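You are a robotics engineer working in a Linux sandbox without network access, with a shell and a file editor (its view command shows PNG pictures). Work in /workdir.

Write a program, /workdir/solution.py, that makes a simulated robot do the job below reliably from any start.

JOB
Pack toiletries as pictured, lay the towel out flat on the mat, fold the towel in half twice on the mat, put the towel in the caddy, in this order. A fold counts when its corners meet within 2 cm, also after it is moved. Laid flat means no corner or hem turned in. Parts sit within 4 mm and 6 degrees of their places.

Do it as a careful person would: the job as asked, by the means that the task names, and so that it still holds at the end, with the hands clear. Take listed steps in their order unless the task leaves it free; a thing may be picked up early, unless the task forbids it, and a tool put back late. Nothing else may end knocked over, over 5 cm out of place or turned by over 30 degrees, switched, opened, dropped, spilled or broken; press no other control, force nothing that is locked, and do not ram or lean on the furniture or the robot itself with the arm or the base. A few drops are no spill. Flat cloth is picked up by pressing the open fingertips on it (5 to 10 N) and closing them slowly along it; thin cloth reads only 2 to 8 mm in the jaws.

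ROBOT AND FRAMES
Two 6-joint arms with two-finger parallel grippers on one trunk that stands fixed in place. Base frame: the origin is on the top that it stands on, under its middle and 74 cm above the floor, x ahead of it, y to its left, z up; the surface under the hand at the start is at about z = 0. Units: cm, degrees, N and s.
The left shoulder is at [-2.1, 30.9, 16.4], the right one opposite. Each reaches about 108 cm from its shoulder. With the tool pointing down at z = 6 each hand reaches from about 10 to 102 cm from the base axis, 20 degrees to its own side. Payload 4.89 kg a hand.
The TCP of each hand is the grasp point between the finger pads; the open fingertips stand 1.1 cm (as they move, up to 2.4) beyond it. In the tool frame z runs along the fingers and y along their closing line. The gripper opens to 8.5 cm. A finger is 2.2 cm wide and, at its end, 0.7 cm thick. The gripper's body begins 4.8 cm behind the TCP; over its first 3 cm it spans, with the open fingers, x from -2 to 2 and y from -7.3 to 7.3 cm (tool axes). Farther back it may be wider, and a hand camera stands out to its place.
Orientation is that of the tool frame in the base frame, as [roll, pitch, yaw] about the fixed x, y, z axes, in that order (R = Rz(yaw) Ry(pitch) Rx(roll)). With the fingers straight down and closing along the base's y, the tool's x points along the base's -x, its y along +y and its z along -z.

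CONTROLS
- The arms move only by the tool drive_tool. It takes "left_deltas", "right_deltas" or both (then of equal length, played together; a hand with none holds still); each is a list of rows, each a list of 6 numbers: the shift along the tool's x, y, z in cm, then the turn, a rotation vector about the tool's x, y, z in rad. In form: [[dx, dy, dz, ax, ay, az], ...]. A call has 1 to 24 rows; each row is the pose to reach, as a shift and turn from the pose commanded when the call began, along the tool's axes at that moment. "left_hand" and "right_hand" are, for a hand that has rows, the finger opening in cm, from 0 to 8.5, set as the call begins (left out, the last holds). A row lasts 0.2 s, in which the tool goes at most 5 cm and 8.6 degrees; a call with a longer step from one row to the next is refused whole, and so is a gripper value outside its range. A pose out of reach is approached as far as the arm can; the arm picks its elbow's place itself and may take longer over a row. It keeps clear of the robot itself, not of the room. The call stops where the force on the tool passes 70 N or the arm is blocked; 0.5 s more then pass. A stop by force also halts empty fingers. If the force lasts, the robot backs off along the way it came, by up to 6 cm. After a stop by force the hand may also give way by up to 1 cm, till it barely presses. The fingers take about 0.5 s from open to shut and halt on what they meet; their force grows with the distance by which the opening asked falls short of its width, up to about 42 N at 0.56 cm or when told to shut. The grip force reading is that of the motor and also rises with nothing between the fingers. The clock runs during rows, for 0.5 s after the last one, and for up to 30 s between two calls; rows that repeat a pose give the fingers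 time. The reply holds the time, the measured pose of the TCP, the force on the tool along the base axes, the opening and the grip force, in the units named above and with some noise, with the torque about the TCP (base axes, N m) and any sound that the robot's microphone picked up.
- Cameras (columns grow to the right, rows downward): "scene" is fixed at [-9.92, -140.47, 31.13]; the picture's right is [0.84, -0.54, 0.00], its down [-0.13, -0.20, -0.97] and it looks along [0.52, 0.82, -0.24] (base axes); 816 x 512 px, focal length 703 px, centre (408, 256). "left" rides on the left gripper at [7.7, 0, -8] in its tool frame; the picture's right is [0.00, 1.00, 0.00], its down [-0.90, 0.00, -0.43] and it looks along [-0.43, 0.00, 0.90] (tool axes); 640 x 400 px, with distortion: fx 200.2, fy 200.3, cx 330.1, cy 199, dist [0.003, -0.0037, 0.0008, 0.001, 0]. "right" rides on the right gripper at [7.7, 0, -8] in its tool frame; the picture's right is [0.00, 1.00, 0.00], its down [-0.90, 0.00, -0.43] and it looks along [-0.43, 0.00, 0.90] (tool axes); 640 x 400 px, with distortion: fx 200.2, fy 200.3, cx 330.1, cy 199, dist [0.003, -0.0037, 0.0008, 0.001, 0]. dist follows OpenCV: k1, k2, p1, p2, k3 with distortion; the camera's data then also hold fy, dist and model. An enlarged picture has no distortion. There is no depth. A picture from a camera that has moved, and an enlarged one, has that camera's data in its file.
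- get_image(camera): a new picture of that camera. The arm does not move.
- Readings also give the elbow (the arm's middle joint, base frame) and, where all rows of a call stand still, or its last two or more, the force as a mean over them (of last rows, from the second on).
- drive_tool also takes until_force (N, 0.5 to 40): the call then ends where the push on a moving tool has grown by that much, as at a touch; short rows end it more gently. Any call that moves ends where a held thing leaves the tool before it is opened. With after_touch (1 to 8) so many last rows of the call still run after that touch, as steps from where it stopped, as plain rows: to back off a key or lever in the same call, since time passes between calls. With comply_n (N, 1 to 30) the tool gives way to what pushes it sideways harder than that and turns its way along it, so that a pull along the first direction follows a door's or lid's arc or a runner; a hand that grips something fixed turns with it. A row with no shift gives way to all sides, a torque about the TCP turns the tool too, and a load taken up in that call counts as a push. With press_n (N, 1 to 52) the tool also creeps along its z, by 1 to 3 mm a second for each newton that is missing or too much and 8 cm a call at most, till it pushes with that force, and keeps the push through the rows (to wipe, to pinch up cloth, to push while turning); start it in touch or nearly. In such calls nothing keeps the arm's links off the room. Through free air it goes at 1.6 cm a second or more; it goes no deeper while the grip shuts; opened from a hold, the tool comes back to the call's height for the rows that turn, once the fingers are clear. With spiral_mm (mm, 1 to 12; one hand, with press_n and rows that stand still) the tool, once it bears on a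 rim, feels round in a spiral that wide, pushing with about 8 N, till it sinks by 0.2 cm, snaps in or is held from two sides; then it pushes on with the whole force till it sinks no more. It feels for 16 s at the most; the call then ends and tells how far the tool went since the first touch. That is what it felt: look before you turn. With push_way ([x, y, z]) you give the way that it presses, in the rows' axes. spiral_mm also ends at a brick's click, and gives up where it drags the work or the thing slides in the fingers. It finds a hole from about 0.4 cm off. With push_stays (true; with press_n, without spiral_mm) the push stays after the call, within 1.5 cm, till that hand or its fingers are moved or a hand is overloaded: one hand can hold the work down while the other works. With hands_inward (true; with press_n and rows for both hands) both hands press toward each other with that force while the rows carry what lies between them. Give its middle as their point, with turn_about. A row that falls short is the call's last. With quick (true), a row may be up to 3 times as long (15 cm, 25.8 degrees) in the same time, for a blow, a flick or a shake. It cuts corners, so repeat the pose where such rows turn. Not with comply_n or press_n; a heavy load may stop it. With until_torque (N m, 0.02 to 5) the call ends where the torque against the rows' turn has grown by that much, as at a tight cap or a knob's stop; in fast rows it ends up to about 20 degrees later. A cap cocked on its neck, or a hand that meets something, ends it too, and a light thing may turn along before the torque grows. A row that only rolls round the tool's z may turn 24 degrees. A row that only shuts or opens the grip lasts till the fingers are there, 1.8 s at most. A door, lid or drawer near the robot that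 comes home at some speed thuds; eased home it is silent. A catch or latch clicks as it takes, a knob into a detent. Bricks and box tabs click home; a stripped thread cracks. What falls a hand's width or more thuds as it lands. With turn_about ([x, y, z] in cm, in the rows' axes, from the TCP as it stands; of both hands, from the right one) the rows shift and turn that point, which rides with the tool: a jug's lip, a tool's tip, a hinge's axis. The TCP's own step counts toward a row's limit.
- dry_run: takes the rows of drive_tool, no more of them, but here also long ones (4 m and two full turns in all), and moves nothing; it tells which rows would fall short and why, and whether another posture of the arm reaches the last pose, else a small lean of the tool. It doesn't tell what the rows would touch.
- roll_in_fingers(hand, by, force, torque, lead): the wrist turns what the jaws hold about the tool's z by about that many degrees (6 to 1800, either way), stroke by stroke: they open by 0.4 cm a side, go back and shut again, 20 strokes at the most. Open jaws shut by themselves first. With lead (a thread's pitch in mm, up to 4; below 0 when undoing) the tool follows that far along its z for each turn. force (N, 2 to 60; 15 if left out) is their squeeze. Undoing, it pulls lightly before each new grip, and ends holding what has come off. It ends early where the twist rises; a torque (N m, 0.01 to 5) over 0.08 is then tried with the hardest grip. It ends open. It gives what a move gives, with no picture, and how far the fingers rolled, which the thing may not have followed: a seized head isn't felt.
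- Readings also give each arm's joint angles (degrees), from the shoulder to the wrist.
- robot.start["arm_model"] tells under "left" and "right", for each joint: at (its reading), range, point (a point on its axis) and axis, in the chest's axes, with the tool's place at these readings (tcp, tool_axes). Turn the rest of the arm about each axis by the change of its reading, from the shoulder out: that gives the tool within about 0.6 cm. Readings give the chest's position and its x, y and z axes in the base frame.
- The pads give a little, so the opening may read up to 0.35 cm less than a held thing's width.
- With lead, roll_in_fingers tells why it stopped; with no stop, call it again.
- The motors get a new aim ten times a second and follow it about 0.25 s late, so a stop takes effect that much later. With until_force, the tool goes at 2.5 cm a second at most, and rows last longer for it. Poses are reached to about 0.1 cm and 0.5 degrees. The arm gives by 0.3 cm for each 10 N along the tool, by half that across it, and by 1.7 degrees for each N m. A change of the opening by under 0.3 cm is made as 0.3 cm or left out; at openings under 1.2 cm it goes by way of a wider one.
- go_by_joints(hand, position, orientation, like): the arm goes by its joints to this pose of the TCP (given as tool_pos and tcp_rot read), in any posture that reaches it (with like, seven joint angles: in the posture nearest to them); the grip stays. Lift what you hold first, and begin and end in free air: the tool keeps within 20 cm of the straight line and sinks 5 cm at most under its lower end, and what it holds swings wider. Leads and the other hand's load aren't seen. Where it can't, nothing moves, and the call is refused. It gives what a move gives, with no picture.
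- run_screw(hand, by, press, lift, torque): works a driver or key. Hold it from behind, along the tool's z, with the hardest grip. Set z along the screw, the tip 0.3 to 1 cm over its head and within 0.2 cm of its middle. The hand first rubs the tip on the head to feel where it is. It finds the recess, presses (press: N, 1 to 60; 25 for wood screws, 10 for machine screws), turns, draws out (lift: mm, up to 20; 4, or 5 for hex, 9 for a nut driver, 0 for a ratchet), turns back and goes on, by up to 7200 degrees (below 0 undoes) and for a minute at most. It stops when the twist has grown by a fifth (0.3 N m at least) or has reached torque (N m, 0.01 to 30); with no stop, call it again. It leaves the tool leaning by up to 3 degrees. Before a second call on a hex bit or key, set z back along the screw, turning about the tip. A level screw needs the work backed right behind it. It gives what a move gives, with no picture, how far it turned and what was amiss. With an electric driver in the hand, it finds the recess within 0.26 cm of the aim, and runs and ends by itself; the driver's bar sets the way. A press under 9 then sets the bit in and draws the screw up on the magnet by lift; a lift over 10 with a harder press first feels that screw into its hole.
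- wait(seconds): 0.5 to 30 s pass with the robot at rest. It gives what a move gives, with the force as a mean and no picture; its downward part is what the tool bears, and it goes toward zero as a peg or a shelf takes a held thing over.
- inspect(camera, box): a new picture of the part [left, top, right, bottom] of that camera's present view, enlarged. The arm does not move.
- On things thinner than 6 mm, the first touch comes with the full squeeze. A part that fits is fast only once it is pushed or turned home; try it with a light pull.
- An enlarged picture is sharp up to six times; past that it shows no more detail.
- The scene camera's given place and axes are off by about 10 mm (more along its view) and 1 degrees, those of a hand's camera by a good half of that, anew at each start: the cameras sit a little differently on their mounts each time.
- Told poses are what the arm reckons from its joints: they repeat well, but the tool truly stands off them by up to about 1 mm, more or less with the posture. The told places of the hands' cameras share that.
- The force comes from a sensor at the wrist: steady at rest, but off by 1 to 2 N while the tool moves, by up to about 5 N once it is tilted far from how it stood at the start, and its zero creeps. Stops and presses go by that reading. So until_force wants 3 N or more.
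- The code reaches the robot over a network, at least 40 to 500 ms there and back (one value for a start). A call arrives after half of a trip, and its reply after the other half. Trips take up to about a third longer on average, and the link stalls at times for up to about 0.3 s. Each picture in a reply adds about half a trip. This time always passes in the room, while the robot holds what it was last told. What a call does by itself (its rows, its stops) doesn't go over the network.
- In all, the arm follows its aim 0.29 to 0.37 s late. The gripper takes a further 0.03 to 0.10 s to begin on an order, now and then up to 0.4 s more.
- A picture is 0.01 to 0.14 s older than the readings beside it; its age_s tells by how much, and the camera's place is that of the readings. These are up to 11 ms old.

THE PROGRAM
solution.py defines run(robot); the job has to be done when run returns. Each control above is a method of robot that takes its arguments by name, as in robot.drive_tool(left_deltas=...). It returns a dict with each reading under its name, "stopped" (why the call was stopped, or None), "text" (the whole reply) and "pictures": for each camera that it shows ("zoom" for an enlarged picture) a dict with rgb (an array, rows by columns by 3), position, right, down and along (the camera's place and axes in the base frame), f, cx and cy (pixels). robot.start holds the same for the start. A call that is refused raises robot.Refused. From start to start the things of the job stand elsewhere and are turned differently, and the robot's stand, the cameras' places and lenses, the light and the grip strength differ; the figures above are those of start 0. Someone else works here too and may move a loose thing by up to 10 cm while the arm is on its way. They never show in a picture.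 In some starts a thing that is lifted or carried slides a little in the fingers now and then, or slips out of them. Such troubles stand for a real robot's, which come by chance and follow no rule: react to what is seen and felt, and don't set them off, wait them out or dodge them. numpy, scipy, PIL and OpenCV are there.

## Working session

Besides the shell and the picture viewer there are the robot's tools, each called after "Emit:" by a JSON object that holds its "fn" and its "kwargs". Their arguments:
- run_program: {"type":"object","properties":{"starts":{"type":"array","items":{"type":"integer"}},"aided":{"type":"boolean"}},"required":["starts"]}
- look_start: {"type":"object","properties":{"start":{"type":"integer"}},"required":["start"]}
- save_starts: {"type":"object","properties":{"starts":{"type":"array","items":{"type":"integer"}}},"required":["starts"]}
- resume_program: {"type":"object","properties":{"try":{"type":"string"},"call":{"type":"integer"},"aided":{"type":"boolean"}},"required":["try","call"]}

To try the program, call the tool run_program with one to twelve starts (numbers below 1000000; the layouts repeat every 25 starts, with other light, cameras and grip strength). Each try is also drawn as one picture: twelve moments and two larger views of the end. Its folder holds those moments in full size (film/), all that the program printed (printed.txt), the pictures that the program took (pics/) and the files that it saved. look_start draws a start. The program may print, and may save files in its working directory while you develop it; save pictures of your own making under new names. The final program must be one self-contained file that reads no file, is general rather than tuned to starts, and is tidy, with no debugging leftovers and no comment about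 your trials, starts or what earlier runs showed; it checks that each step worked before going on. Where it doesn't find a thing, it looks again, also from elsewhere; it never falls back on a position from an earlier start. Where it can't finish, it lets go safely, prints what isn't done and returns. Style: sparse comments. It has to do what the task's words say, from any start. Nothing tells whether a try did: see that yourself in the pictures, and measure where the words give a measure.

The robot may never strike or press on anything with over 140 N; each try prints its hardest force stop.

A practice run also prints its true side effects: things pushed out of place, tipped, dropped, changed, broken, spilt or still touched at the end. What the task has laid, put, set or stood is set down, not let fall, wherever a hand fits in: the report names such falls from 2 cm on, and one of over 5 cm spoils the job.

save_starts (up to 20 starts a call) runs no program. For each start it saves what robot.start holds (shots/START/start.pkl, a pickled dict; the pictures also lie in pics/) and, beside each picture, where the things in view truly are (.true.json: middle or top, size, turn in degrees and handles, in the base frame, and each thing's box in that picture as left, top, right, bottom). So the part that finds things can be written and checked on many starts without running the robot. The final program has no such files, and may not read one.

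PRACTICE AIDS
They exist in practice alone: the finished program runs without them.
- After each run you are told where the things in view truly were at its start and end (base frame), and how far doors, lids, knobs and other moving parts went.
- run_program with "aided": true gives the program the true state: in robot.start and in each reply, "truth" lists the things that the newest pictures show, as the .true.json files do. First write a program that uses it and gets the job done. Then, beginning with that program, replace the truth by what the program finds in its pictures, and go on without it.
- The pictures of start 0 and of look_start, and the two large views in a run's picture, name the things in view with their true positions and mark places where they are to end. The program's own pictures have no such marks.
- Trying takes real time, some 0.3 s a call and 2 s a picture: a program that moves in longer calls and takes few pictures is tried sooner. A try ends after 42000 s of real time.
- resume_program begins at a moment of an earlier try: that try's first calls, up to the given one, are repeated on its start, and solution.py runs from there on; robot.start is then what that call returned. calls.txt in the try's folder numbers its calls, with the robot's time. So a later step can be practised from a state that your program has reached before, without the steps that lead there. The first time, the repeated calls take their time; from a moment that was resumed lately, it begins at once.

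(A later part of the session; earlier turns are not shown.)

```bash
cd /workdir && cat src/d_towel.py && cat tmp/ids.py tmp/x2.py && cat src/e_run.py src/z_dev.py && cat lg.sh
```

```text
# ---------------------------------------------------------------- the towel

def towel_area(view):
    """The patch of teal stripes and of the white between them, which is warmer than the mat."""
    teal = view.mask(TEAL)
    away = cv2.distanceTransform(1 - teal, cv2.DIST_L2, 3)
    whiteness = cv2.GaussianBlur(view.log @ np.float32([2, 1, -2]), (0, 0), 0.8)
    plain = view.neutral & (view.hand == 0) & (away > 3)
    expect((plain & (away < 12)).sum() > 100)
    bright, dark = np.percentile(whiteness[plain & (away < 12)], 85), np.percentile(whiteness[plain & (away < 70)], 35)
    white = view.neutral & (whiteness > min(bright - 0.4, 0.45 * bright + 0.55 * dark))
    blend = (away < 5) & (abs(wrap(view.hue - TEAL.hue)) < 14) & (view.saturation > 0.28)
    mask = cv2.morphologyEx(teal | (white | blend) & (view.hand == 0), cv2.MORPH_CLOSE, np.ones((7, 7)))
    count, labels = cv2.connectedComponents(cv2.morphologyEx(mask, cv2.MORPH_OPEN, np.ones((3, 3))))
    shares = np.bincount(labels[teal > 0], minlength=count + 1)[1:]
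    return (labels == 1 + np.argmax(shares)).astype(np.uint8)


class Rim:
    """The towel's outline in one picture, with a frame in its middle whose x points away from the robot."""

    def __init__(self, view, level):
        self.view, self.level = view, level
        contours, _ = cv2.findContours(towel_area(view), cv2.RETR_EXTERNAL, cv2.CHAIN_APPROX_NONE)
        expect(contours and len(contours[0]) > 100)
        self.points = view.ground(contours[0][:, 0], level) * (1, 1, 0)
        flat = self.points[:, :2].astype(np.float32)
        (x, y), _, yaw = cv2.minAreaRect(flat)
        self.pose = frame(x, y, 0, wrap(yaw, 90))
        self.size = np.ptp(apply(inv(self.pose), self.points), axis=0)[:2]
        self.area = cv2.contourArea(flat)

    def corner(self, ahead, left):
        return self.points[np.argmax(self.points @ self.pose[:3, :2] @ (ahead, left))]


def trailed(pose, anchor, shift):
    """Where the flat towel ends when one of its points is drawn along the table."""
    step = shift / 8
    for _ in range(8):
        lever = anchor - spot(pose)
        turn = np.degrees(np.cross(lever, step)[2] / (13.8 ** 2 + lever @ lever))
        pose, anchor = frame(*anchor + step, turn) @ frame(*-anchor) @ pose, anchor + step
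    return pose


def arc(start, end, height):
    return [shifted(start, *(spot(end) - spot(start)) * (1 - np.cos(angle)) / 2 + (0, 0, height * np.sin(angle)))
            for angle in np.linspace(0, np.pi, 21)[1:]]


class Folder:
    """Lays the towel on the mat, folds it twice and puts it in the caddy."""

    FLAT, ONCE, TWICE = (27.5, 44.0), (13.5, 44.0), (13.5, 21.5)

    def __init__(self, rig, packer):
        self.rig, self.packer = rig, packer
        self.mat = self.near = self.far = None

    def park(self, arm):
        y = self.mat[1, 3]
        arm.travel(tool(36, max(y + 50, 45), 32) if arm.side > 0 else tool(40, min(y - 45, -45), 28), 26)

    def find_mat(self):
        """Finds the mat with the right hand's camera and calibrates the left hand's camera on it."""
        left, right = self.rig.left, self.rig.right
        for y in (min(self.packer.caddy[1, 3] + 55, 5), -30, 0, -55):
            right.travel(tool(40, y, 32), 22, opening=8.5)
            for rough, sighting in right.look().candidates(MAT):
                pose = fit([sighting], nearest_turn(rough @ frame(yaw=90), 0), ON_LEVEL)
                if sighting.agreement(pose) > 0.3 and sighting.misfit(pose) < 3.8:
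                    self.mat = pose
            if self.mat is not None:
                break
        else:
            raise Unfinished("the mat was not found")
        y = self.mat[1, 3]
        note("mat", self.mat)
        self.park(right)
        views = []
        for pose in (tool(42, y + 20, 16, -90), tool(41, y - 12, 24), tool(42, y - 12, 22, 70)):
            left.travel(pose, 26)
            views.append(left.look())
        found, gap = calibrate(left, views, {MAT: self.mat})
        note("left calibrated", gap, found[MAT], spot(left.mount), turn_between(np.eye(4), left.mount))
        self.near, self.far = (left, right) if y > 2 else (right, left)

    def overview(self, level):
        self.park(self.far)
        self.near.travel(tool(40, self.mat[1, 3] + 4, 30), 22, opening=8.5)
        rim = Rim(self.near.look(), level)
        note("rim", rim.pose, rim.size, rim.area, np.array([rim.corner(*c)[:2] for c in ((-1, 1), (-1, -1), (1, -1), (1, 1))]))
        return rim

    def pinch(self, arm, pose, opening, level=0.4):
        """Presses the open fingertips on the cloth and closes them along it; returns the thickness held."""
        touch = at_height(pose, level + tip_reach(opening))
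        arm.move(shifted(touch, z=1.3), step=2, opening=opening)
        arm.move(shifted(touch, z=-1.5), step=0.4, until_force=4)
        arm.stay(2, opening=0, press_n=7)
        return arm.opening

    def lay_flat(self):
        goal = self.mat @ frame(1)
        for _ in range(5):
            rim = self.overview(0.45)
            if apart(rim.pose, goal) < 2 and abs(heading(rim.pose) - heading(goal)) < 4:
                return rim
            self.draw(rim, goal)
        raise Unfinished("the towel could not be laid flat on the mat")

    def draw(self, rim, goal):
        """Draws the towel toward the goal by the point of its hem from which it trails best."""
        corners = [rim.corner(*corner) for corner in ((-1, 1), (-1, -1), (1, -1), (1, 1))]
        plans = []
        for a, b in zip(corners, np.roll(corners, -1, 0)):
            inward = np.cross((0, 0, 1), unit(b - a))
            for share in np.linspace(0.1, 0.9, 9):
                hem = rim.points[np.argmin(norm(rim.points - (a + share * (b - a)), axis=1))]
                anchor, shift = hem + 3.2 * inward, spot(goal) - spot(rim.pose)
                for _ in range(4):
                    end = trailed(rim.pose, anchor, shift)
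                    shift = shift + spot(goal) - spot(end)
                askew = abs(wrap(bearing(shift) - bearing(anchor - spot(rim.pose))))
                cost = abs(heading(end) - heading(goal)) + 2 * apart(end, goal) + (askew / 30) ** 2
                cost += max(0, Arm.NEAREST - min(norm((point[:2] - self.near.foot)) for point in (hem, anchor + shift)))
                plans.append((cost, hem + 0.7 * inward, anchor + shift, bearing(inward) - 90, end))
        cost, start, end, yaw, expected = min(plans, key=lambda plan: plan[0])
        note("draw", cost, start, end, expected)
        arm = self.near
        pose = nearest_turn(tool(*start[:2], 8, yaw), 20 * arm.side)
        arm.travel(pose, 8, opening=5)
        if self.pinch(arm, pose, 5) > 0.1:
            arm.rise(0.9)
            arm.move(shifted(arm.pose, *end - start), step=1.5)
        arm.stay(opening=4)
        arm.rise(8)

    def first_fold(self, rim):
        """Both hands bring the far corners onto the near ones, guided by where the crease forms."""
        rig, arms = self.rig, (self.rig.left, self.rig.right)
        ahead, left = rim.pose[:3, 0], rim.pose[:3, 1]
        inset, opening, short, low = VAR.get("f1", (0.7, 5, 6.5, 4.2))
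        for arm in (self.near, self.far):
            point = rim.corner(1, arm.side) - inset * ahead - 2.5 * arm.side * left
            arm.travel(tool(*point[:2], 7, heading(rim.pose) - 90 * arm.side), 24, opening=opening)
        for arm in arms:
            self.pinch(arm, arm.pose, opening)
        for arm in arms:
            arm.rise(0.6)
        ends = {arm: rim.corner(-1, arm.side) + (short + opening / 2) * ahead - (2.5 * arm.side + 0.9) * left for arm in arms}
        expect(rig.drive({arm: arc(arm.pose, frame(*ends[arm][:2], low), 7) for arm in arms}))
        for _ in range(3):
            pulls = {}
            for arm in arms:
                view = arm.look()
                corner, crease = Rim(view, 0.4).corner(-1, arm.side), Rim(view, 1.0).corner(1, arm.side)
                excess = (crease - corner) @ ahead - self.ONCE[0]
                askew = (corner - spot(arm.pose)) @ left - 2.5 * arm.side - 0.9
                pulls[arm] = askew * left - np.clip(2 * excess, 0, 5) * ahead
                note("crease", arm.name, corner, crease, excess, askew)
            if max(map(norm, pulls.values())) < 0.4:
                break
            rig.drive({arm: arm.path(shifted(arm.pose, *pulls[arm]), step=0.6) for arm in arms})
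        rig.drive({arm: [arm.pose] for arm in arms}, opening=5)
        rig.drive({arm: arm.path(arm.within_reach(shifted(arm.pose, *-VAR.get("sweep1", 6) * ahead)), step=1) for arm in arms})
        rig.drive({arm: arm.path(shifted(arm.pose, z=5), shifted(arm.pose, x=10, z=9), step=2.5) for arm in arms})
        for arm in arms:
            arm.look()

    def second_fold(self, rim):
        """One hand brings the left end onto the right one."""
        arm = self.near
        ahead, left = rim.pose[:3, 0], rim.pose[:3, 1]
        inset, opening, short, low, dx = VAR.get("f2", (4.0, 5, 9, 5.4, 5.5))
        point = rim.corner(-1, 1) + dx * ahead - inset * left
        arm.travel(tool(*point[:2], 8, heading(rim.pose)), 8, opening=opening)
        self.pinch(arm, arm.pose, opening, 0.8)
        arm.rise(0.6)
        end = rim.corner(-1, -1) + dx * ahead + (short + opening / 2) * left
        expect(self.rig.drive({arm: arc(arm.pose, frame(*end[:2], low), 9)}))
        for _ in range(3):
            view = arm.look()
            corner, crease = Rim(view, 0.6).corner(-1, -1), Rim(view, 1.3).corner(-1, 1)
            excess = (crease - corner) @ left - self.TWICE[1] - 0.9
            askew = (corner - spot(arm.pose)) @ ahead + dx
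            pull = askew * ahead - np.clip(2 * excess, 0, 6) * left
            note("crease", corner, crease, excess, askew)
            if norm(pull) < 0.4:
                break
            arm.move(shifted(arm.pose, *pull), step=0.6)
        arm.stay(opening=6)
        arm.move(shifted(arm.pose, *-8 * left), step=1)
        arm.rise(8)

    def stow(self, rim):
        arm = self.rig.right
        self.park(self.rig.left)
        ahead, left = rim.pose[:3, 0], rim.pose[:3, 1]
        way, inset, opening = VAR.get("stow", ("across", 9, 7))
        caddy = self.packer.caddy
        if way == "across":
            point = spot(rim.pose) + (inset - rim.size[1] / 2) * left
            arm.travel(tool(*point[:2], 9, heading(rim.pose) - 90), 22, opening=opening)
            self.pinch(arm, arm.pose, opening, 1.4)
            arm.rise(0.6)
            arm.rise(14, step=1.5)
            arm.look()
            at = lambda x, z: caddy @ tool(-4.7 + 11 - inset + x, 0, z, 0)
            arm.travel(at(-3, 20), 20)
            SCENE(arm)
            arm.move(at(-3, 15), at(1, 7), step=1)
            SCENE(arm)
            arm.move(at(0, 4.8), step=1)
        else:
            point = spot(rim.pose) + (inset - rim.size[1] / 2) * left - ahead
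            arm.travel(tool(*point[:2], 9, heading(rim.pose)), 22, opening=opening)
            self.pinch(arm, arm.pose, opening, 1.4)
            arm.rise(0.6)
            start = arm.pose
            arm.move(shifted(start, *left + (0, 0, 4)), shifted(start, *12 * left + (0, 0, 21)), step=2.5)
            at = lambda x, z, lean=0: caddy @ frame(x - 2, -1, z, 0, lean) @ tool(0, 0, 0, 90)
            arm.travel(at(-7, 25, 40), 25)
            SCENE(arm)
            arm.move(at(-9, 19, 40), at(-6, 14, 40), at(3, 7.5, 10), at(0, 4.8), step=1.5)
        SCENE(arm)
        arm.stay(3, press_n=6)
        arm.stay(3, opening=8.5, press_n=6)
        arm.rise(10)
        arm.travel(caddy @ tool(0, -6, 16, -90))
        arm.look()



_IDS = {3: [58.83, -36.65, 33.85, 53.53, 16.82, 34.38], 75: [20.66, -92.88, 26.61, 47.45, -0.98, 28.99], 23: [64.99, -41.84, 32.33, 64.53, 18.35, 26.0], 8: [20.8, -91.77, 28.44, 47.44, -2.14, 28.2], 5: [50.55, -32.16, 32.12, 58.16, 15.77, 24.13], 17: [40.41, -51.33, 33.22, 46.6, -9.15, 32.61], 26: [20.73, -91.96, 28.63, 56.05, -1.96, 32.38], 27: [33.87, -50.11, 30.91, 38.36, -6.12, 28.23], 21: [20.8, -91.68, 33.03, 62.56, -2.01, 25.12], 9: [20.81, -91.7, 26.53, 47.39, -2.93, 25.06], 2: [20.64, -92.74, 24.34, 46.68, -8.65, 30.7], 11: [58.68, -32.64, 23.96, 52.32, 20.37, 34.28], 25: [20.71, -92.32, 29.8, 38.39, -5.89, 30.75], 13: [20.68, -92.49, 25.08, 47.46, -1.56, 26.41], 6: [40.79, -43.6, 30.43, 47.17, -5.29, 24.07], 14: [20.8, -91.76, 25.03, 38.47, -5.43, 31.67], 19: [51.2, -22.98, 32.11, 66.88, 29.85, 28.5], 29: [49.09, -41.31, 29.33, 56.08, 1.37, 31.6], 24: [20.81, -91.47, 31.94, 46.72, -8.51, 28.76], 7: [57.97, -26.8, 24.98, 52.97, 18.52, 33.21], 0: [20.82, -91.21, 27.18, 47.25, -4.71, 29.2], 22: [65.33, -28.19, 26.27, 64.09, 8.87, 26.24], 20: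 [20.7, -92.33, 34.05, 38.33, -6.37, 33.2], 10: [20.87, -91.37, 28.2, 38.79, -1.78, 33.96], 18: [63.25, -38.11, 34.61, 54.64, 12.63, 28.72], 15: [43.94, -45.64, 29.32, 46.64, -8.62, 31.37], 12: [65.31, -43.38, 27.41, 54.47, 13.48, 30.12], 16: [55.88, -24.38, 30.37, 57.72, 23.37, 26.23], 50: [20.79, -91.19, 26.81, 56.03, -2.83, 30.46], 4: [47.38, -48.74, 24.55, 47.48, -1.07, 24.26], 1: [20.77, -91.49, 30.48, 46.9, -7.2, 27.93], 28: [61.34, -36.3, 34.36, 60.86, 24.92, 25.33]}
def start_id(robot):
    p = np.r_[robot.start['right_tool_pos'], robot.start['left_tool_pos']]
    return min(_IDS, key=lambda k: norm(p - _IDS[k]))
def SCENE(arm, size=22):
    p = SPY.start['pictures']['scene'] if SPY.start.get('pictures', {}).get('scene') else SPY.get_image(camera='scene')['pictures']['scene']
    d = spot(arm.pose) * (1, 1, .5) - p['position']; z = d @ p['along']
    u, v = p['cx'] + p['f'] * (d @ p['right']) / z, p['cy'] + p['f'] * (d @ p['down']) / z
    H, W = p['rgb'].shape[:2]; w = min(W / 2, size * p['f'] / z); h = w * H / W
    u = np.clip(u, w, W - w); v = np.clip(v, h, H - h)
    r = SPY.inspect(camera='scene', box=[int(u - w), int(v - h), int(u + w), int(v + h)])
    pickle.dump(dict(pic=r['pictures']['zoom']), open(f'w{SPY.n:03d}_scene.pkl', 'wb'))
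VAR = {}
def dev_run(robot):
    k = start_id(robot); i = [0, 2, 3, 6, 8, 9, 12, 14, 16, 19, 22, 23].index(k)
    VAR['f1'] = [(0.7, 5, 6.5, 4.2), (2.6, 4, 7, 4.2)][i % 2]
    VAR['stow'] = [('across', 9, 7), ('across', 6, 7), ('along', 5, 7)][i % 3]
    note('start', k, VAR)
    rig = Rig(robot)
    rig.drive({arm: arm.path(tool(*arm.pose[:2, 3], 38)) for arm in (rig.left, rig.right)})
    rig.left.travel(tool(36, 55, 40))
    P = Packer(rig.right); P.find_caddy()
    F = Folder(rig, P); F.find_mat()
    rim = F.lay_flat(); note('STAGE flat')
    F.first_fold(rim); rim = F.overview(0.7); note('STAGE once')
    F.second_fold(rim); rim = F.overview(1.2); note('STAGE twice')
    F.stow(rim); note('STAGE stowed')
def run(robot):
    rig = Rig(robot)
    rig.drive({arm: arm.path(tool(*arm.pose[:2, 3], 38)) for arm in (rig.left, rig.right)})
    rig.left.travel(tool(36, 55, 40))
    Packer(rig.right).run()


# ================================================================ dev harness
import pickle, sys, traceback
np.set_printoptions(precision=2, suppress=True, linewidth=250)
_log = open('log.txt', 'w')
def _fmt(a):
    if isinstance(a, np.ndarray) and a.shape == (4, 4): return f'{np.r_[spot(a), heading(a)]}'
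    if isinstance(a, (float, np.floating)): return f'{a:.2f}'
    return str(a).replace('\n', '')
def note(*a): print('  #', *map(_fmt, a), file=_log, flush=True)
def where(): return [f'{f.name}:{f.line[:50]}' for f in traceback.extract_tb(sys.exc_info()[2]) if f.name != 'expect'][-1]
_WATCH = ('caddy', 'soap dish', 'pink soap', 'soap dish lid', 'travel shampoo', 'shampoo cap', 'towel', 'white toiletry tray', 'caddy leaflet', 'mosquito trap', 'emergency lantern', 'charging chart')
class _Spy:
    def __init__(s, robot): s._r = robot; s.start = robot.start; s.Refused = robot.Refused; s.n = 0; s.T = {}; s.truth = robot.start.get('truth'); s.all = {}
    def __getattr__(s, name):
        f = getattr(s._r, name)
        def call(**kw):
            rep = f(**kw); s.n += 1; s.last = rep
            who = [fr.name for fr in traceback.extract_stack()[:-1] if fr.name not in ('drive', 'move', 'stay', 'travel', '_look', 'look', '<listcomp>', '<dictcomp>')][-1]
            if name == 'drive_tool':
                for h in ('left', 'right'):
                    if h + '_deltas' in kw:
                        o = {k: round(v, 1) for k, v in kw.items() if isinstance(v, (int, float))}
                        snd = [l for l in rep['text'].split('\n') if not l.startswith(('left_', 'right_', 'time_s', 'chest', 'stopped in', 'left joints', 'right joints', 'truth'))]
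                        print(f"{s.n} {who} {h[0]} t={rep['time_s']} p={rep[h+'_tool_pos']} r={rep[h+'_tcp_rot']} F={rep[h+'_contact_force']} o={rep[h+'_opening']} g={rep[h+'_grip_force']} {o or ''} {'STOP ' + rep['stopped'].replace('the force on the tool changed by as much as was asked; the', 'touch' + ' ' * 200)[11:150].strip() if rep['stopped'] else ''} {snd or ''}", file=_log, flush=True)
            if rep.get('truth'):
                s.truth = rep['truth']
                for t in s.truth:
                    if t['name'] in _WATCH and 'centre' in t:
                        s.all[t['name']] = t
                        v = np.r_[t['centre'], t['yaw'] / 10, t['tilt'] / 10] if 'yaw' in t else np.r_[np.ravel(t['own_corners']), t['top_z']] / 3
                        if t['name'] not in s.T or abs(v - s.T[t['name']]).max() > .05:
                            s.T[t['name']] = v
                            print('      =', t['name'], *((t['centre'], t['yaw'], t['tilt']) if 'yaw' in t else (t['own_corners'], t['top_z'], t['lies_open'])), file=_log, flush=True)
            s.who = who
            return rep
        return call
_plain_look = Arm.look
def _look(self, *a, **k):
    v = _plain_look(self, *a, **k); s = self.rig.robot
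    name = f'w{s.n:03d}_{s.who}_{self.name[0]}'
    print(name, file=_log, flush=True)
    pickle.dump(dict(pic=s.last['pictures']['zoom'], truth=list(s.all.values()), mount=self.mount, st={k: x for k, x in self.rig.readings.items() if k not in ('pictures', 'truth')}), open(name + '.pkl', 'wb'))
    return v
Arm.look = _look
_plain_run = run
def run(robot):
    global SPY
    SPY = _Spy(robot)
    try: (globals().get('dev_run') or _plain_run)(SPY)
    except Exception:
        print(traceback.format_exc(), file=_log, flush=True); raise
#!/bin/bash
# lg.sh RUN FROM TO : compact log between call numbers
awk -v a=$2 -v b=$3 '/^[0-9]+ /{n=$1} /^w[0-9]+/{n=substr($1,2,3)+0} n>=a&&n<=b' runs/$1/log.txt | sed -E "s/'(right|left)_hand'/h/; s/'until_force'/uf/; s/'press_n'/pn/; s/stopped in row//; s/ +/ /g; s/, /,/g; s/-?180\.0,-?0\.[01],//; s/-?179\.[89],-?0\.[01],//" | cut -c1-${4:-200}
```

Emit:
{"fn": "run_program", "kwargs": {"starts": [0,2,3,6,8,9,12,14,16,19,22,23], "aided": true}}

```text
start 0: the program ran to its end; ended at 255 s after 111 calls; force stops 0; side effects: none; picture: runs/022_start0/film.png
truly, at the start (base frame, cm): caddy middle [29.3, -91.4, 1.6], turned -90.0 degrees; soap dish middle [29.2, -68.5, 1.3], turned -92.0 degrees; pink soap middle [37.7, -68.8, 1.6], turned -87.0 degrees; travel shampoo middle [43.5, -77.0, 5.1], turned -2.0 degrees; soap dish lid middle [46.0, -69.0, 1.5], turned -92.0 degrees; shampoo cap middle [32.5, -76.7, 1.3], turned 88.0 degrees; towel middle [33.1, -20.4, 0.4], its own corners [[21.3, 3.8, 0.3], [17.3, -40.1, 0.5], [44.6, -43.6, 0.4], [48.3, -0.3, 0.3]], 100% lying open; mat top [38.5, -33.0, 0.2], turned -90.0 degrees; caddy top [24.6, -91.4, 0.4], turned -90.0 degrees; mosquito trap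 middle [47.0, 4.5, 6.8], turned -90.0 degrees; emergency lantern middle [47.3, 16.4, 7.5], turned -90.0 degrees; white toiletry tray middle [37.6, -71.3, 0.6], turned -92.0 degrees; green lead middle [32.0, 13.8, 0.2]; wifi router middle [48.1, 27.8, 7.3], turned -90.0 degrees; yellow lead middle [22.5, 10.3, 0.2]
truly, at the end (base frame, cm): caddy middle [29.3, -91.4, 1.6], turned -90.0 degrees; soap dish middle [28.7, -68.6, 1.3], turned -92.0 degrees; pink soap middle [23.8, -91.4, 1.6], turned 4.0 degrees; travel shampoo middle [43.0, -77.2, 5.1], turned -2.0 degrees; soap dish lid middle [45.5, -69.1, 1.5], turned -92.0 degrees; shampoo cap middle [32.0, -76.8, 1.3], turned 88.0 degrees; towel middle [39.8, -47.8, 1.5], its own corners [[30.1, -47.4, 2.3], [35.8, -61.6, 0.4], [36.0, -60.6, 1.6], [35.5, -53.0, 6.0]], 31% lying open; mat top [38.5, -33.0, 0.2], turned -90.0 degrees; caddy top [24.6, -91.4, 0.4], turned -90.0 degrees; white toiletry tray middle [37.1, -71.4, 0.6], turned -92.0 degrees; charging chart middle [63.9, 39.0, 18.7], turned -90.0 degrees; wifi router middle [48.1, 27.8, 7.3], turned -90.0 degrees; green small plug middle [34.2, 28.5, 0.5], turned 0.0 degrees; green wide plug middle [29.8, 28.6, 0.5], turned 0.0 degrees; caddy leaflet middle [64.6, -82.0, 13.3], turned -90.0 degrees; yellow small plug middle [24.7, 24.2, 0.6], turned 0.0 degrees

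start 2: the program ran to its end; ended at 189 s after 99 calls; force stops 0; side effects: none; picture: runs/022_start2/film.png
truly, at the start (base frame, cm): caddy middle [32.4, -62.6, 1.6], turned -88.0 degrees; soap dish middle [29.8, -39.4, 1.3], turned -90.0 degrees; pink soap middle [38.3, -39.4, 1.6], turned -85.0 degrees; travel shampoo middle [44.3, -47.5, 5.1], turned 0.0 degrees; soap dish lid middle [46.6, -39.4, 1.5], turned -90.0 degrees; shampoo cap middle [33.3, -47.5, 1.3], turned 90.0 degrees; towel middle [38.0, 10.5, 0.4], its own corners [[29.3, 35.7, 0.7], [20.0, -7.4, 0.4], [46.8, -14.0, 0.4], [54.9, 29.1, 1.0]], 100% lying open; mat top [38.5, -3.0, 0.2], turned -90.0 degrees; caddy top [27.7, -62.7, 0.4], turned -88.0 degrees
truly, at the end (base frame, cm): caddy middle [32.4, -62.6, 1.6], turned -88.0 degrees; soap dish middle [32.7, -39.5, 1.3], turned -90.0 degrees; pink soap middle [39.3, -39.4, 1.6], turned -85.0 degrees; travel shampoo middle [45.2, -47.5, 5.1], turned 0.0 degrees; soap dish lid middle [48.3, -39.4, 1.5], turned -90.0 degrees; shampoo cap middle [35.1, -47.5, 1.3], turned 90.0 degrees; towel middle [37.6, -20.3, 1.5], its own corners [[31.4, -28.6, 1.6], [32.5, -33.2, 0.3], [39.4, -32.5, 2.5], [33.5, -28.9, 1.4]], 29% lying open; mat top [38.5, -3.0, 0.2], turned -90.0 degrees; caddy top [27.7, -62.7, 0.4], turned -88.0 degrees; emergency lantern middle [47.3, 46.4, 7.5], turned -90.0 degrees; mosquito trap middle [46.1, 35.2, 6.8], turned -87.0 degrees; white toiletry tray middle [40.4, -41.9, 0.6], turned -90.0 degrees; green lead middle [32.0, 43.8, 0.2]; yellow lead middle [22.5, 40.3, 0.2]; caddy leaflet middle [64.6, -52.0, 13.3], turned -90.0 degrees; charging chart middle [63.8, 69.0, 18.7], turned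 -90.0 degrees

start 3: the program crashed; ended at 154 s after 82 calls; force stops 1, the hardest at 135 N; side effects: none; picture: runs/022_start3/film.png
truly, at the start (base frame, cm): caddy middle [36.1, -41.2, 1.6], turned -90.0 degrees; soap dish middle [32.0, -18.7, 1.3], turned -90.0 degrees; pink soap middle [40.5, -18.7, 1.6], turned -85.0 degrees; travel shampoo middle [46.5, -26.8, 5.1], turned 0.0 degrees; soap dish lid middle [48.8, -18.7, 1.5], turned -90.0 degrees; shampoo cap middle [35.5, -26.8, 1.3], turned 90.0 degrees; towel middle [37.9, 29.8, 0.4], its own corners [[21.7, 51.1, 1.0], [26.3, 7.3, 0.4], [53.8, 9.3, 0.4], [48.1, 50.4, 0.3]], 100% lying open; mat top [38.5, 17.0, 0.2], turned -90.0 degrees; caddy top [31.4, -41.2, 0.4], turned -90.0 degrees; caddy leaflet middle [64.6, -32.0, 13.3], turned -90.0 degrees; white toiletry tray middle [40.5, -21.2, 0.6], turned -90.0 degrees
truly, at the end (base frame, cm): caddy middle [36.1, -41.2, 1.6], turned -90.0 degrees; soap dish middle [32.0, -18.7, 1.3], turned -90.0 degrees; pink soap middle [40.5, -18.7, 1.6], turned -85.0 degrees; travel shampoo middle [46.5, -26.8, 5.1], turned 0.0 degrees; soap dish lid middle [48.8, -18.7, 1.5], turned -90.0 degrees; shampoo cap middle [35.5, -26.8, 1.3], turned 90.0 degrees; towel middle [35.0, -4.2, 1.8], its own corners [[29.0, -12.5, 5.2], [29.2, -10.8, 0.3], [29.3, -12.2, 1.0], [30.4, -13.1, 4.8]], 25% lying open; mat top [38.5, 17.0, 0.2], turned -90.0 degrees; caddy top [31.4, -41.2, 0.4], turned -90.0 degrees; emergency lantern middle [47.3, 66.4, 7.5], turned -90.0 degrees; mosquito trap middle [46.6, 55.2, 6.8], turned -94.0 degrees; wifi router middle [48.1, 77.8, 7.3], turned -90.0 degrees; green lead middle [32.0, 63.8, 0.2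]; caddy leaflet middle [64.6, -32.0, 13.3], turned -90.0 degrees; green small plug middle [34.2, 78.5, 0.5], turned 0.0 degrees; yellow lead middle [22.5, 60.3, 0.2]
Traceback (most recent call last):
  File "solution.py", line 1091, in run
    try: (globals().get('dev_run') or _plain_run)(SPY)
         ~~~~~~~~~~~~~~~~~~~~~~~~~~~~~~~~~~~~~~~~^^^^^
  File "solution.py", line 1121, in dev_run
    F.stow(rim); note('STAGE stowed')
    ~~~~~~^^^^^
  File "solution.py", line 1019, in stow
    arm.travel(tool(*point[:2], 9, heading(rim.pose)), 22, opening=opening)
    ~~~~~~~~~~^^^^^^^^^^^^^^^^^^^^^^^^^^^^^^^^^^^^^^^^^^^^^^^^^^^^^^^^^^^^^
  File "solution.py", line 218, in travel
    raise Unfinished(f"the {self.name} arm was stopped on its way")
<run_path>.Unfinished: the right arm was stopped on its way

start 6: the program ran to its end; ended at 187 s after 100 calls; force stops 0; side effects: none; picture: runs/022_start6/film.png
truly, at the start (base frame, cm): caddy middle [34.5, -92.2, 1.6], turned -89.0 degrees; soap dish middle [30.7, -69.4, 1.3], turned -89.0 degrees; pink soap middle [39.2, -69.3, 1.6], turned -84.0 degrees; travel shampoo middle [45.3, -77.4, 5.1], turned 1.0 degrees; soap dish lid middle [47.5, -69.3, 1.5], turned -89.0 degrees; shampoo cap middle [34.3, -77.5, 1.3], turned 91.0 degrees; towel middle [34.6, -21.3, 0.4], its own corners [[21.6, 2.2, 1.0], [19.6, -41.8, 0.4], [47.1, -44.2, 0.4], [49.1, -0.2, 0.3]], 100% lying open; mat top [38.5, -33.0, 0.2], turned -90.0 degrees; caddy top [29.8, -92.3, 0.4], turned -89.0 degrees; mosquito trap middle [47.0, 4.5, 6.8], turned -90.0 degrees; emergency lantern middle [47.3, 16.4, 7.5], turned -90.0 degrees; green lead middle [32.0, 13.8, 0.2]; yellow lead middle [22.5, 10.3, 0.2]; wifi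 router middle [48.1, 27.8, 7.3], turned -90.0 degrees; white toiletry tray middle [39.2, -71.8, 0.6], turned -89.0 degrees; green small plug middle [34.2, 28.5, 0.5], turned 0.0 degrees
truly, at the end (base frame, cm): caddy middle [34.5, -92.2, 1.6], turned -89.0 degrees; pink soap middle [28.8, -92.3, 1.6], turned 4.0 degrees; soap dish lid middle [46.3, -69.4, 1.5], turned -89.0 degrees; towel middle [33.7, -51.1, 1.5], its own corners [[26.7, -58.9, 1.0], [28.0, -63.3, 0.3], [34.3, -63.9, 3.7], [30.1, -59.5, 1.2]], 29% lying open; mat top [38.5, -33.0, 0.2], turned -90.0 degrees; caddy top [29.8, -92.3, 0.4], turned -89.0 degrees; white toiletry tray middle [38.3, -71.9, 0.6], turned -89.0 degrees; charging chart middle [63.9, 39.0, 18.7], turned -90.0 degrees; wifi router middle [48.1, 27.8, 7.3], turned -90.0 degrees; caddy leaflet middle [64.6, -82.0, 13.3], turned -90.0 degrees; green small plug middle [34.2, 28.5, 0.5], turned 0.0 degrees; green wide plug middle [29.8, 28.7, 0.5], turned 0.0 degrees; yellow small plug middle [24.7, 24.2, 0.6], turned 0.0 degrees; emergency lantern middle [47.3, 16.4, 7.5], turned -90.0 degrees; green lead middle [32.0, 13.8, 0.2]

start 8: the program crashed; ended at 178 s after 82 calls; force stops 1, the hardest at 80 N; side effects: none; picture: runs/022_start8/film.png
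truly, at the start (base frame, cm): caddy middle [31.1, -61.9, 1.6], turned -94.0 degrees; soap dish middle [31.5, -38.5, 1.3], turned -90.0 degrees; pink soap middle [40.0, -38.5, 1.6], turned -85.0 degrees; travel shampoo middle [46.0, -46.6, 5.1], turned 0.0 degrees; soap dish lid middle [48.3, -38.5, 1.5], turned -90.0 degrees; shampoo cap middle [35.0, -46.6, 1.3], turned 90.0 degrees; towel middle [37.8, 10.8, 0.5], its own corners [[23.0, 33.2, 1.0], [25.0, -10.7, 0.4], [52.3, -10.6, 0.4], [48.9, 29.9, 1.5]], 99% lying open; mat top [38.5, -3.0, 0.2], turned -90.0 degrees; caddy top [26.4, -61.5, 0.4], turned -94.0 degrees; mosquito trap middle [47.0, 34.5, 6.8], turned -90.0 degrees
truly, at the end (base frame, cm): caddy middle [31.1, -61.9, 1.6], turned -94.0 degrees; soap dish middle [32.9, -43.0, 1.3], turned -74.0 degrees; pink soap middle [40.0, -38.5, 1.6], turned -85.0 degrees; travel shampoo middle [46.0, -46.6, 5.1], turned 0.0 degrees; soap dish lid middle [48.3, -38.5, 1.5], turned -90.0 degrees; shampoo cap middle [36.2, -47.9, 1.3], turned 44.0 degrees; towel middle [34.0, -30.3, 2.4], its own corners [[30.1, -26.6, 2.8], [29.6, -37.0, 0.7], [30.0, -38.4, 1.0], [29.4, -31.5, 5.8]], 24% lying open; mat top [38.5, -3.0, 0.2], turned -90.0 degrees; caddy top [26.4, -61.5, 0.4], turned -94.0 degrees; light switch rocker middle [73.5, -85.0, 45.3], turned to 7.0 degrees (shut -7.0, open 7.0); caddy leaflet middle [64.3, -51.8, 13.3], turned -89.0 degrees; emergency lantern middle [47.3, 46.4, 7.5], turned -90.0 degrees; mosquito trap middle [47.0, 34.5, 6.8], turned -90.0 degrees; wifi router middle [48.1, 57.8, 7.3], turned -90.0 degrees; green lead middle [32.0, 43.8, 0.2]; green small plug middle [34.2, 58.5, 0.5], turned 0.0 degrees
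truly, parts that move: light switch rocker turns from -7 (shut) to 7 (open) degrees: 7 at the start, 7 to 7 on the way, 7 at the end
Traceback (most recent call last):
  File "solution.py", line 1091, in run
    try: (globals().get('dev_run') or _plain_run)(SPY)
         ~~~~~~~~~~~~~~~~~~~~~~~~~~~~~~~~~~~~~~~~^^^^^
  File "solution.py", line 1121, in dev_run
    F.stow(rim); note('STAGE stowed')
    ~~~~~~^^^^^
  File "solution.py", line 1006, in stow
    arm.travel(tool(*point[:2], 9, heading(rim.pose) - 90), 22, opening=opening)
    ~~~~~~~~~~^^^^^^^^^^^^^^^^^^^^^^^^^^^^^^^^^^^^^^^^^^^^^^^^^^^^^^^^^^^^^^^^^^
  File "solution.py", line 218, in travel
    raise Unfinished(f"the {self.name} arm was stopped on its way")
<run_path>.Unfinished: the right arm was stopped on its way

start 9: the program crashed; ended at 175 s after 76 calls; force stops 0; side effects: none; picture: runs/022_start9/film.png
truly, at the start (base frame, cm): caddy middle [33.4, -92.8, 1.6], turned -93.0 degrees; soap dish middle [28.5, -68.5, 1.3], turned -91.0 degrees; pink soap middle [37.0, -68.7, 1.6], turned -86.0 degrees; travel shampoo middle [42.8, -76.9, 5.1], turned -1.0 degrees; soap dish lid middle [45.3, -68.9, 1.5], turned -91.0 degrees; shampoo cap middle [31.8, -76.7, 1.3], turned 89.0 degrees; towel middle [42.1, -21.4, 0.4], its own corners [[27.9, 1.2, 0.3], [28.6, -43.0, 0.4], [56.2, -43.2, 0.4], [54.9, 0.8, 0.8]], 100% lying open; mat top [38.5, -33.0, 0.2], turned -90.0 degrees; caddy top [28.7, -92.5, 0.4], turned -93.0 degrees; mosquito trap middle [46.7, 4.7, 6.8], turned -93.0 degrees; emergency lantern middle [47.3, 16.4, 7.5], turned -90.0 degrees; green lead middle [32.0, 13.8, 0.2]; wifi router middle [48.1, 27.8, 7.3], turned -90.0 degrees; white toiletry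 tray middle [37.0, -71.2, 0.6], turned -91.0 degrees; green small plug middle [34.2, 28.5, 0.5], turned 0.0 degrees; green wide plug middle [29.8, 28.7, 0.5], turned 0.0 degrees
truly, at the end (base frame, cm): caddy middle [33.4, -92.8, 1.6], turned -93.0 degrees; soap dish middle [28.5, -68.5, 1.3], turned -91.0 degrees; pink soap middle [37.0, -68.7, 1.6], turned -86.0 degrees; travel shampoo middle [42.8, -76.9, 5.1], turned -1.0 degrees; soap dish lid middle [45.3, -68.9, 1.5], turned -91.0 degrees; shampoo cap middle [31.8, -76.7, 1.3], turned 89.0 degrees; towel middle [39.8, -32.7, 0.5], its own corners [[29.0, -9.2, 0.5], [23.8, -51.5, 0.4], [51.1, -55.5, 0.4], [55.7, -14.1, 0.4]], 97% lying open; mat top [38.5, -33.0, 0.2], turned -90.0 degrees; caddy top [28.7, -92.5, 0.4], turned -93.0 degrees; mosquito trap middle [46.7, 4.7, 6.8], turned -93.0 degrees; charging chart middle [63.9, 39.0, 18.7], turned -90.0 degrees; battery pack middle [47.1, 61.2, 6.9], turned -90.0 degrees; wifi router middle [48.1, 27.8, 7.3], turned -90.0 degrees; green small plug middle [34.2, 28.5, 0.5], turned 0.0 degrees; green wide plug middle [29.8, 28.7, 0.5], turned 0.0 degrees; yellow small plug middle [24.7, 24.2, 0.6], turned 0.0 degrees
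Traceback (most recent call last):
  File "solution.py", line 1091, in run
    try: (globals().get('dev_run') or _plain_run)(SPY)
         ~~~~~~~~~~~~~~~~~~~~~~~~~~~~~~~~~~~~~~~~^^^^^
  File "solution.py", line 1118, in dev_run
    rim = F.lay_flat(); note('STAGE flat')
  File "solution.py", line 912, in lay_flat
    raise Unfinished("the towel could not be laid flat on the mat")
<run_path>.Unfinished: the towel could not be laid flat on the mat

start 12: the program ran to its end; ended at 204 s after 98 calls; force stops 0; side effects: none; picture: runs/022_start12/film.png
truly, at the start (base frame, cm): caddy middle [36.4, -41.8, 1.6], turned -88.0 degrees; soap dish middle [30.2, -18.6, 1.3], turned -90.0 degrees; pink soap middle [38.7, -18.6, 1.6], turned -85.0 degrees; travel shampoo middle [44.7, -26.7, 5.1], turned 0.0 degrees; soap dish lid middle [47.0, -18.6, 1.5], turned -90.0 degrees; shampoo cap middle [33.7, -26.7, 1.3], turned 90.0 degrees; towel middle [33.6, 30.9, 0.4], its own corners [[20.7, 54.5, 0.3], [18.6, 10.4, 0.4], [46.0, 8.0, 0.4], [47.7, 51.7, 0.2]], 100% lying open; mat top [38.5, 17.0, 0.2], turned -90.0 degrees; caddy top [31.7, -42.0, 0.4], turned -88.0 degrees; caddy leaflet middle [64.6, -32.0, 13.3], turned -90.0 degrees; white toiletry tray middle [38.7, -21.1, 0.6], turned -90.0 degrees
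truly, at the end (base frame, cm): caddy middle [36.4, -41.8, 1.6], turned -88.0 degrees; soap dish middle [30.2, -18.6, 1.3], turned -90.0 degrees; pink soap middle [38.7, -18.6, 1.6], turned -85.0 degrees; travel shampoo middle [44.7, -26.7, 5.1], turned 0.0 degrees; soap dish lid middle [47.0, -18.6, 1.5], turned -90.0 degrees; shampoo cap middle [33.7, -26.7, 1.3], turned 90.0 degrees; towel middle [29.1, -34.2, 2.1], its own corners [[13.5, -20.4, 0.3], [40.7, -45.1, 0.7], [40.6, -43.6, 1.9], [20.4, -18.9, 1.1]], 40% lying open; mat top [38.5, 17.0, 0.2], turned -90.0 degrees; caddy top [31.7, -42.0, 0.4], turned -88.0 degrees; emergency lantern middle [47.3, 66.4, 7.5], turned -90.0 degrees; mosquito trap middle [46.2, 55.3, 6.8], turned -93.0 degrees; white toiletry tray middle [38.7, -21.1, 0.6], turned -90.0 degrees; green lead middle [32.0, 63.8, 0.2]; caddy leaflet middle [64.6, -32.0, 13.3], turned -90.0 degrees; charging chart middle [63.9, 89.0, 18.7], turned -90.0 degrees

start 14: the program ran to its end; ended at 216 s after 93 calls; force stops 0; side effects: none; picture: runs/022_start14/film.png
truly, at the start (base frame, cm): caddy middle [33.2, -91.1, 1.6], turned -89.0 degrees; soap dish middle [31.5, -68.5, 1.3], turned -90.0 degrees; pink soap middle [40.0, -68.5, 1.6], turned -85.0 degrees; travel shampoo middle [46.0, -76.6, 5.1], turned 0.0 degrees; soap dish lid middle [48.3, -68.5, 1.5], turned -90.0 degrees; shampoo cap middle [35.0, -76.6, 1.3], turned 90.0 degrees; towel middle [33.8, -19.8, 0.4], its own corners [[23.7, 5.0, 0.8], [16.6, -38.5, 0.3], [43.6, -44.0, 0.4], [50.4, -0.5, 0.3]], 100% lying open; mat top [38.5, -33.0, 0.2], turned -90.0 degrees; caddy top [28.5, -91.2, 0.4], turned -89.0 degrees; mosquito trap middle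 [47.0, 4.5, 6.8], turned -90.0 degrees; emergency lantern middle [47.3, 16.4, 7.5], turned -90.0 degrees; green lead middle [32.0, 13.8, 0.2]; white toiletry tray middle [40.0, -71.0, 0.6], turned -90.0 degrees; yellow lead middle [22.5, 10.3, 0.2]; wifi router middle [48.1, 27.8, 7.3], turned -90.0 degrees
truly, at the end (base frame, cm): caddy middle [33.2, -91.1, 1.6], turned -89.0 degrees; soap dish middle [32.9, -68.6, 1.3], turned -89.0 degrees; pink soap middle [40.0, -68.5, 1.6], turned -85.0 degrees; travel shampoo middle [46.0, -76.6, 5.1], turned 0.0 degrees; soap dish lid middle [48.3, -68.5, 1.5], turned -90.0 degrees; towel middle [31.5, -49.0, 1.4], its own corners [[24.0, -57.1, 1.6], [24.5, -60.1, 0.4], [23.4, -59.4, 1.5], [28.1, -59.7, 1.8]], 28% lying open; mat top [38.5, -33.0, 0.2], turned -90.0 degrees; caddy top [28.5, -91.2, 0.4], turned -89.0 degrees; white toiletry tray middle [40.0, -71.0, 0.6], turned -90.0 degrees; charging chart middle [63.9, 39.0, 18.7], turned -90.0 degrees; battery pack middle [47.1, 61.2, 6.9], turned -90.0 degrees; wifi router middle [48.1, 27.8, 7.3], turned -90.0 degrees; caddy leaflet middle [64.9, -82.5, 13.3], turned -90.0 degrees; green small plug middle [34.2, 28.5, 0.5], turned 0.0 degrees; green wide plug middle [29.8, 28.7, 0.5], turned 0.0 degrees; yellow small plug middle [24.7, 24.2, 0.6], turned 0.0 degrees

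start 16: the program ran to its end; ended at 182 s after 94 calls; force stops 0; side effects: none; picture: runs/022_start16/film.png
truly, at the start (base frame, cm): caddy middle [36.0, -41.6, 1.6], turned -90.0 degrees; soap dish middle [31.5, -18.5, 1.3], turned -90.0 degrees; pink soap middle [40.0, -18.5, 1.6], turned -85.0 degrees; travel shampoo middle [46.0, -26.6, 5.1], turned 0.0 degrees; soap dish lid middle [48.3, -18.5, 1.5], turned -90.0 degrees; shampoo cap middle [35.0, -26.6, 1.3], turned 90.0 degrees; towel middle [38.5, 29.1, 0.4], its own corners [[26.7, 53.2, 0.3], [22.6, 9.3, 0.4], [50.0, 5.8, 0.4], [53.2, 49.7, 0.9]], 100% lying open; mat top [38.5, 17.0, 0.2], turned -90.0 degrees; caddy top [31.3, -41.6, 0.4], turned -90.0 degrees; caddy leaflet middle [64.6, -32.0, 13.3], turned -90.0 degrees; white toiletry tray middle [40.0, -21.0, 0.6], turned -90.0 degrees; mosquito trap middle [47.0, 54.5, 6.8], turned -90.0 degrees
truly, at the end (base frame, cm): caddy middle [36.0, -41.6, 1.6], turned -90.0 degrees; soap dish middle [31.5, -18.5, 1.3], turned -90.0 degrees; pink soap middle [40.0, -18.5, 1.6], turned -85.0 degrees; travel shampoo middle [46.0, -26.6, 5.1], turned 0.0 degrees; soap dish lid middle [48.3, -18.5, 1.5], turned -90.0 degrees; shampoo cap middle [35.2, -27.2, 1.3], turned 92.0 degrees; towel middle [26.8, -34.5, 2.2], its own corners [[14.0, -18.2, 0.3], [29.7, -41.8, 0.7], [32.2, -49.1, 0.7], [35.8, -18.2, 2.8]], 45% lying open; mat top [38.5, 17.0, 0.2], turned -90.0 degrees; caddy top [31.3, -41.6, 0.4], turned -90.0 degrees; white toiletry tray middle [40.0, -21.0, 0.6], turned -90.0 degrees; emergency lantern middle [47.3, 66.4, 7.5], turned -90.0 degrees; mosquito trap middle [47.0, 54.5, 6.8], turned -90.0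 degrees; green lead middle [32.0, 63.8, 0.2]; caddy leaflet middle [64.6, -32.0, 13.3], turned -90.0 degrees; yellow lead middle [22.5, 60.3, 0.2]; charging chart middle [63.9, 89.0, 18.7], turned -90.0 degrees

start 19: the program ran to its end; ended at 211 s after 98 calls; force stops 0; side effects: none; picture: runs/022_start19/film.png
truly, at the start (base frame, cm): caddy middle [36.5, -37.1, 1.6], turned -92.0 degrees; soap dish middle [22.2, -14.2, 1.3], turned -87.0 degrees; pink soap middle [30.7, -13.8, 1.6], turned -82.0 degrees; travel shampoo middle [37.1, -21.6, 5.1], turned 3.0 degrees; soap dish lid middle [39.0, -13.4, 1.5], turned -87.0 degrees; shampoo cap middle [26.1, -22.1, 1.3], turned 93.0 degrees; towel middle [37.0, 34.7, 0.5], its own corners [[17.9, 53.5, 0.3], [27.9, 11.3, 0.4], [54.9, 16.2, 0.4], [44.6, 54.8, 2.0]], 100% lying open; mat top [38.5, 22.0, 0.2], turned -90.0 degrees; caddy top [31.8, -36.9, 0.4], turned -92.0 degrees; caddy leaflet middle [64.6, -27.0, 13.3], turned -90.0 degrees; white toiletry tray middle [30.8, -16.3, 0.6], turned -87.0 degrees; mosquito trap middle [47.0, 59.5, 6.8], turned -90.0 degrees
truly, at the end (base frame, cm): caddy middle [36.5, -37.1, 1.6], turned -92.0 degrees; soap dish middle [22.2, -14.2, 1.3], turned -87.0 degrees; pink soap middle [30.7, -13.8, 1.6], turned -82.0 degrees; travel shampoo middle [37.0, -21.6, 5.1], turned 3.0 degrees; soap dish lid middle [39.0, -13.4, 1.5], turned -87.0 degrees; towel middle [29.7, -29.5, 2.6], its own corners [[17.9, -12.7, 2.2], [39.4, -43.2, 0.7], [40.0, -42.9, 1.5], [27.2, -13.9, 4.2]], 38% lying open; emergency lantern middle [47.3, 71.4, 7.5], turned -90.0 degrees; wifi router middle [48.1, 82.8, 7.3], turned -90.0 degrees; mosquito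 trap middle [47.0, 59.5, 6.8], turned -90.0 degrees; white toiletry tray middle [30.8, -16.3, 0.6], turned -87.0 degrees; green lead middle [32.0, 68.8, 0.2]; caddy leaflet middle [64.6, -27.0, 13.3], turned -90.0 degrees; green small plug middle [34.2, 83.5, 0.5], turned 0.0 degrees; yellow small plug middle [24.7, 79.2, 0.6], turned 0.0 degrees; green wide plug middle [29.8, 83.6, 0.5], turned 0.0 degrees; yellow lead middle [22.5, 65.3, 0.2]

start 22: the program ran to its end; ended at 184 s after 99 calls; force stops 0; side effects: none; picture: runs/022_start22/film.png
truly, at the start (base frame, cm): caddy middle [33.6, -51.5, 1.6], turned -89.0 degrees; soap dish middle [27.7, -28.7, 1.3], turned -88.0 degrees; pink soap middle [36.2, -28.4, 1.6], turned -83.0 degrees; travel shampoo middle [42.4, -36.4, 5.1], turned 2.0 degrees; soap dish lid middle [44.5, -28.2, 1.5], turned -88.0 degrees; shampoo cap middle [31.4, -36.7, 1.3], turned 92.0 degrees; towel middle [37.8, 19.6, 0.4], its own corners [[24.6, 42.9, 0.8], [23.2, -1.1, 0.4], [50.7, -3.1, 0.4], [50.7, 39.8, 1.3]], 100% lying open; mat top [38.5, 7.0, 0.2], turned -90.0 degrees; caddy top [28.9, -51.6, 0.4], turned -89.0 degrees; caddy leaflet middle [64.6, -42.0, 13.3], turned -90.0 degrees; white toiletry tray middle [36.3, -30.9, 0.6], turned -88.0 degrees; mosquito trap middle [46.9, 44.6, 6.8], turned -91.0 degrees
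truly, at the end (base frame, cm): caddy middle [33.6, -51.5, 1.6], turned -89.0 degrees; soap dish middle [28.5, -28.7, 1.3], turned -89.0 degrees; pink soap middle [37.4, -28.5, 1.6], turned -83.0 degrees; travel shampoo middle [42.9, -36.7, 5.1], turned 7.0 degrees; soap dish lid middle [45.3, -28.2, 1.5], turned -88.0 degrees; shampoo cap middle [31.9, -36.7, 1.3], turned 92.0 degrees; towel middle [35.7, -11.5, 1.6], its own corners [[28.9, -14.3, 3.0], [29.8, -22.4, 0.3], [31.5, -24.1, 2.2], [31.1, -16.8, 4.9]], 27% lying open; caddy top [28.9, -51.6, 0.4], turned -89.0 degrees; emergency lantern middle [47.3, 56.4, 7.5], turned -90.0 degrees; white toiletry tray middle [37.3, -31.0, 0.6], turned -89.0 degrees; mosquito trap middle [46.9, 44.6, 6.8], turned -91.0 degrees; wifi router middle [48.1, 67.8, 7.3], turned -90.0 degrees; caddy leaflet middle [64.6, -42.0, 13.3], turned -90.0 degrees; charging chart middle [63.9, 79.0, 18.7], turned -90.0 degrees

start 23: the program ran to its end; ended at 230 s after 116 calls; force stops 0; side effects: none; picture: runs/022_start23/film.png
truly, at the start (base frame, cm): caddy middle [36.0, -43.1, 1.6], turned -91.0 degrees; soap dish middle [31.5, -18.5, 1.3], turned -90.0 degrees; pink soap middle [40.0, -18.5, 1.6], turned -85.0 degrees; travel shampoo middle [46.0, -26.6, 5.1], turned 0.0 degrees; soap dish lid middle [48.3, -18.5, 1.5], turned -90.0 degrees; towel middle [33.6, 29.6, 0.4], its own corners [[16.9, 50.5, 0.4], [22.3, 6.8, 0.4], [49.8, 9.3, 0.4], [43.9, 52.7, 0.1]], 100% lying open; mat top [38.5, 17.0, 0.2], turned -90.0 degrees; caddy leaflet middle [64.6, -32.0, 13.3], turned -90.0 degrees; light switch rocker middle [73.5, -65.0, 45.3], turned to 7.0 degrees (shut -7.0, open 7.0)
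truly, at the end (base frame, cm): caddy middle [36.0, -43.1, 1.6], turned -91.0 degrees; soap dish middle [31.5, -18.5, 1.3], turned -90.0 degrees; pink soap middle [40.0, -18.5, 1.6], turned -85.0 degrees; travel shampoo middle [46.0, -26.6, 5.1], turned 0.0 degrees; soap dish lid middle [48.3, -18.5, 1.5], turned -90.0 degrees; shampoo cap middle [35.0, -26.6, 1.3], turned 90.0 degrees; towel middle [26.1, -36.3, 1.8], its own corners [[11.2, -21.8, 0.3], [37.7, -50.8, 0.7], [39.0, -48.5, 1.0], [13.2, -23.0, 1.2]], 44% lying open; mat top [38.5, 17.0, 0.2], turned -90.0 degrees; caddy top [31.3, -43.0, 0.4], turned -91.0 degrees; emergency lantern middle [47.3, 66.4, 7.5], turned -90.0 degrees; white toiletry tray middle [40.0, -21.0, 0.6], turned -90.0 degrees; wifi router middle [48.1, 77.8, 7.3], turned -90.0 degrees; mosquito trap middle [46.7, 54.1, 6.8], turned -86.0 degrees; green lead middle [32.0, 63.8, 0.2]; caddy leaflet middle [64.6, -32.0, 13.3], turned -90.0 degrees; green small plug middle [34.2, 78.5, 0.5], turned 0.0 degrees
truly, parts that move: light switch rocker turns from -7 (shut) to 7 (open) degrees: 7 at the start, 7 to 7 on the way, 7 at the end
```

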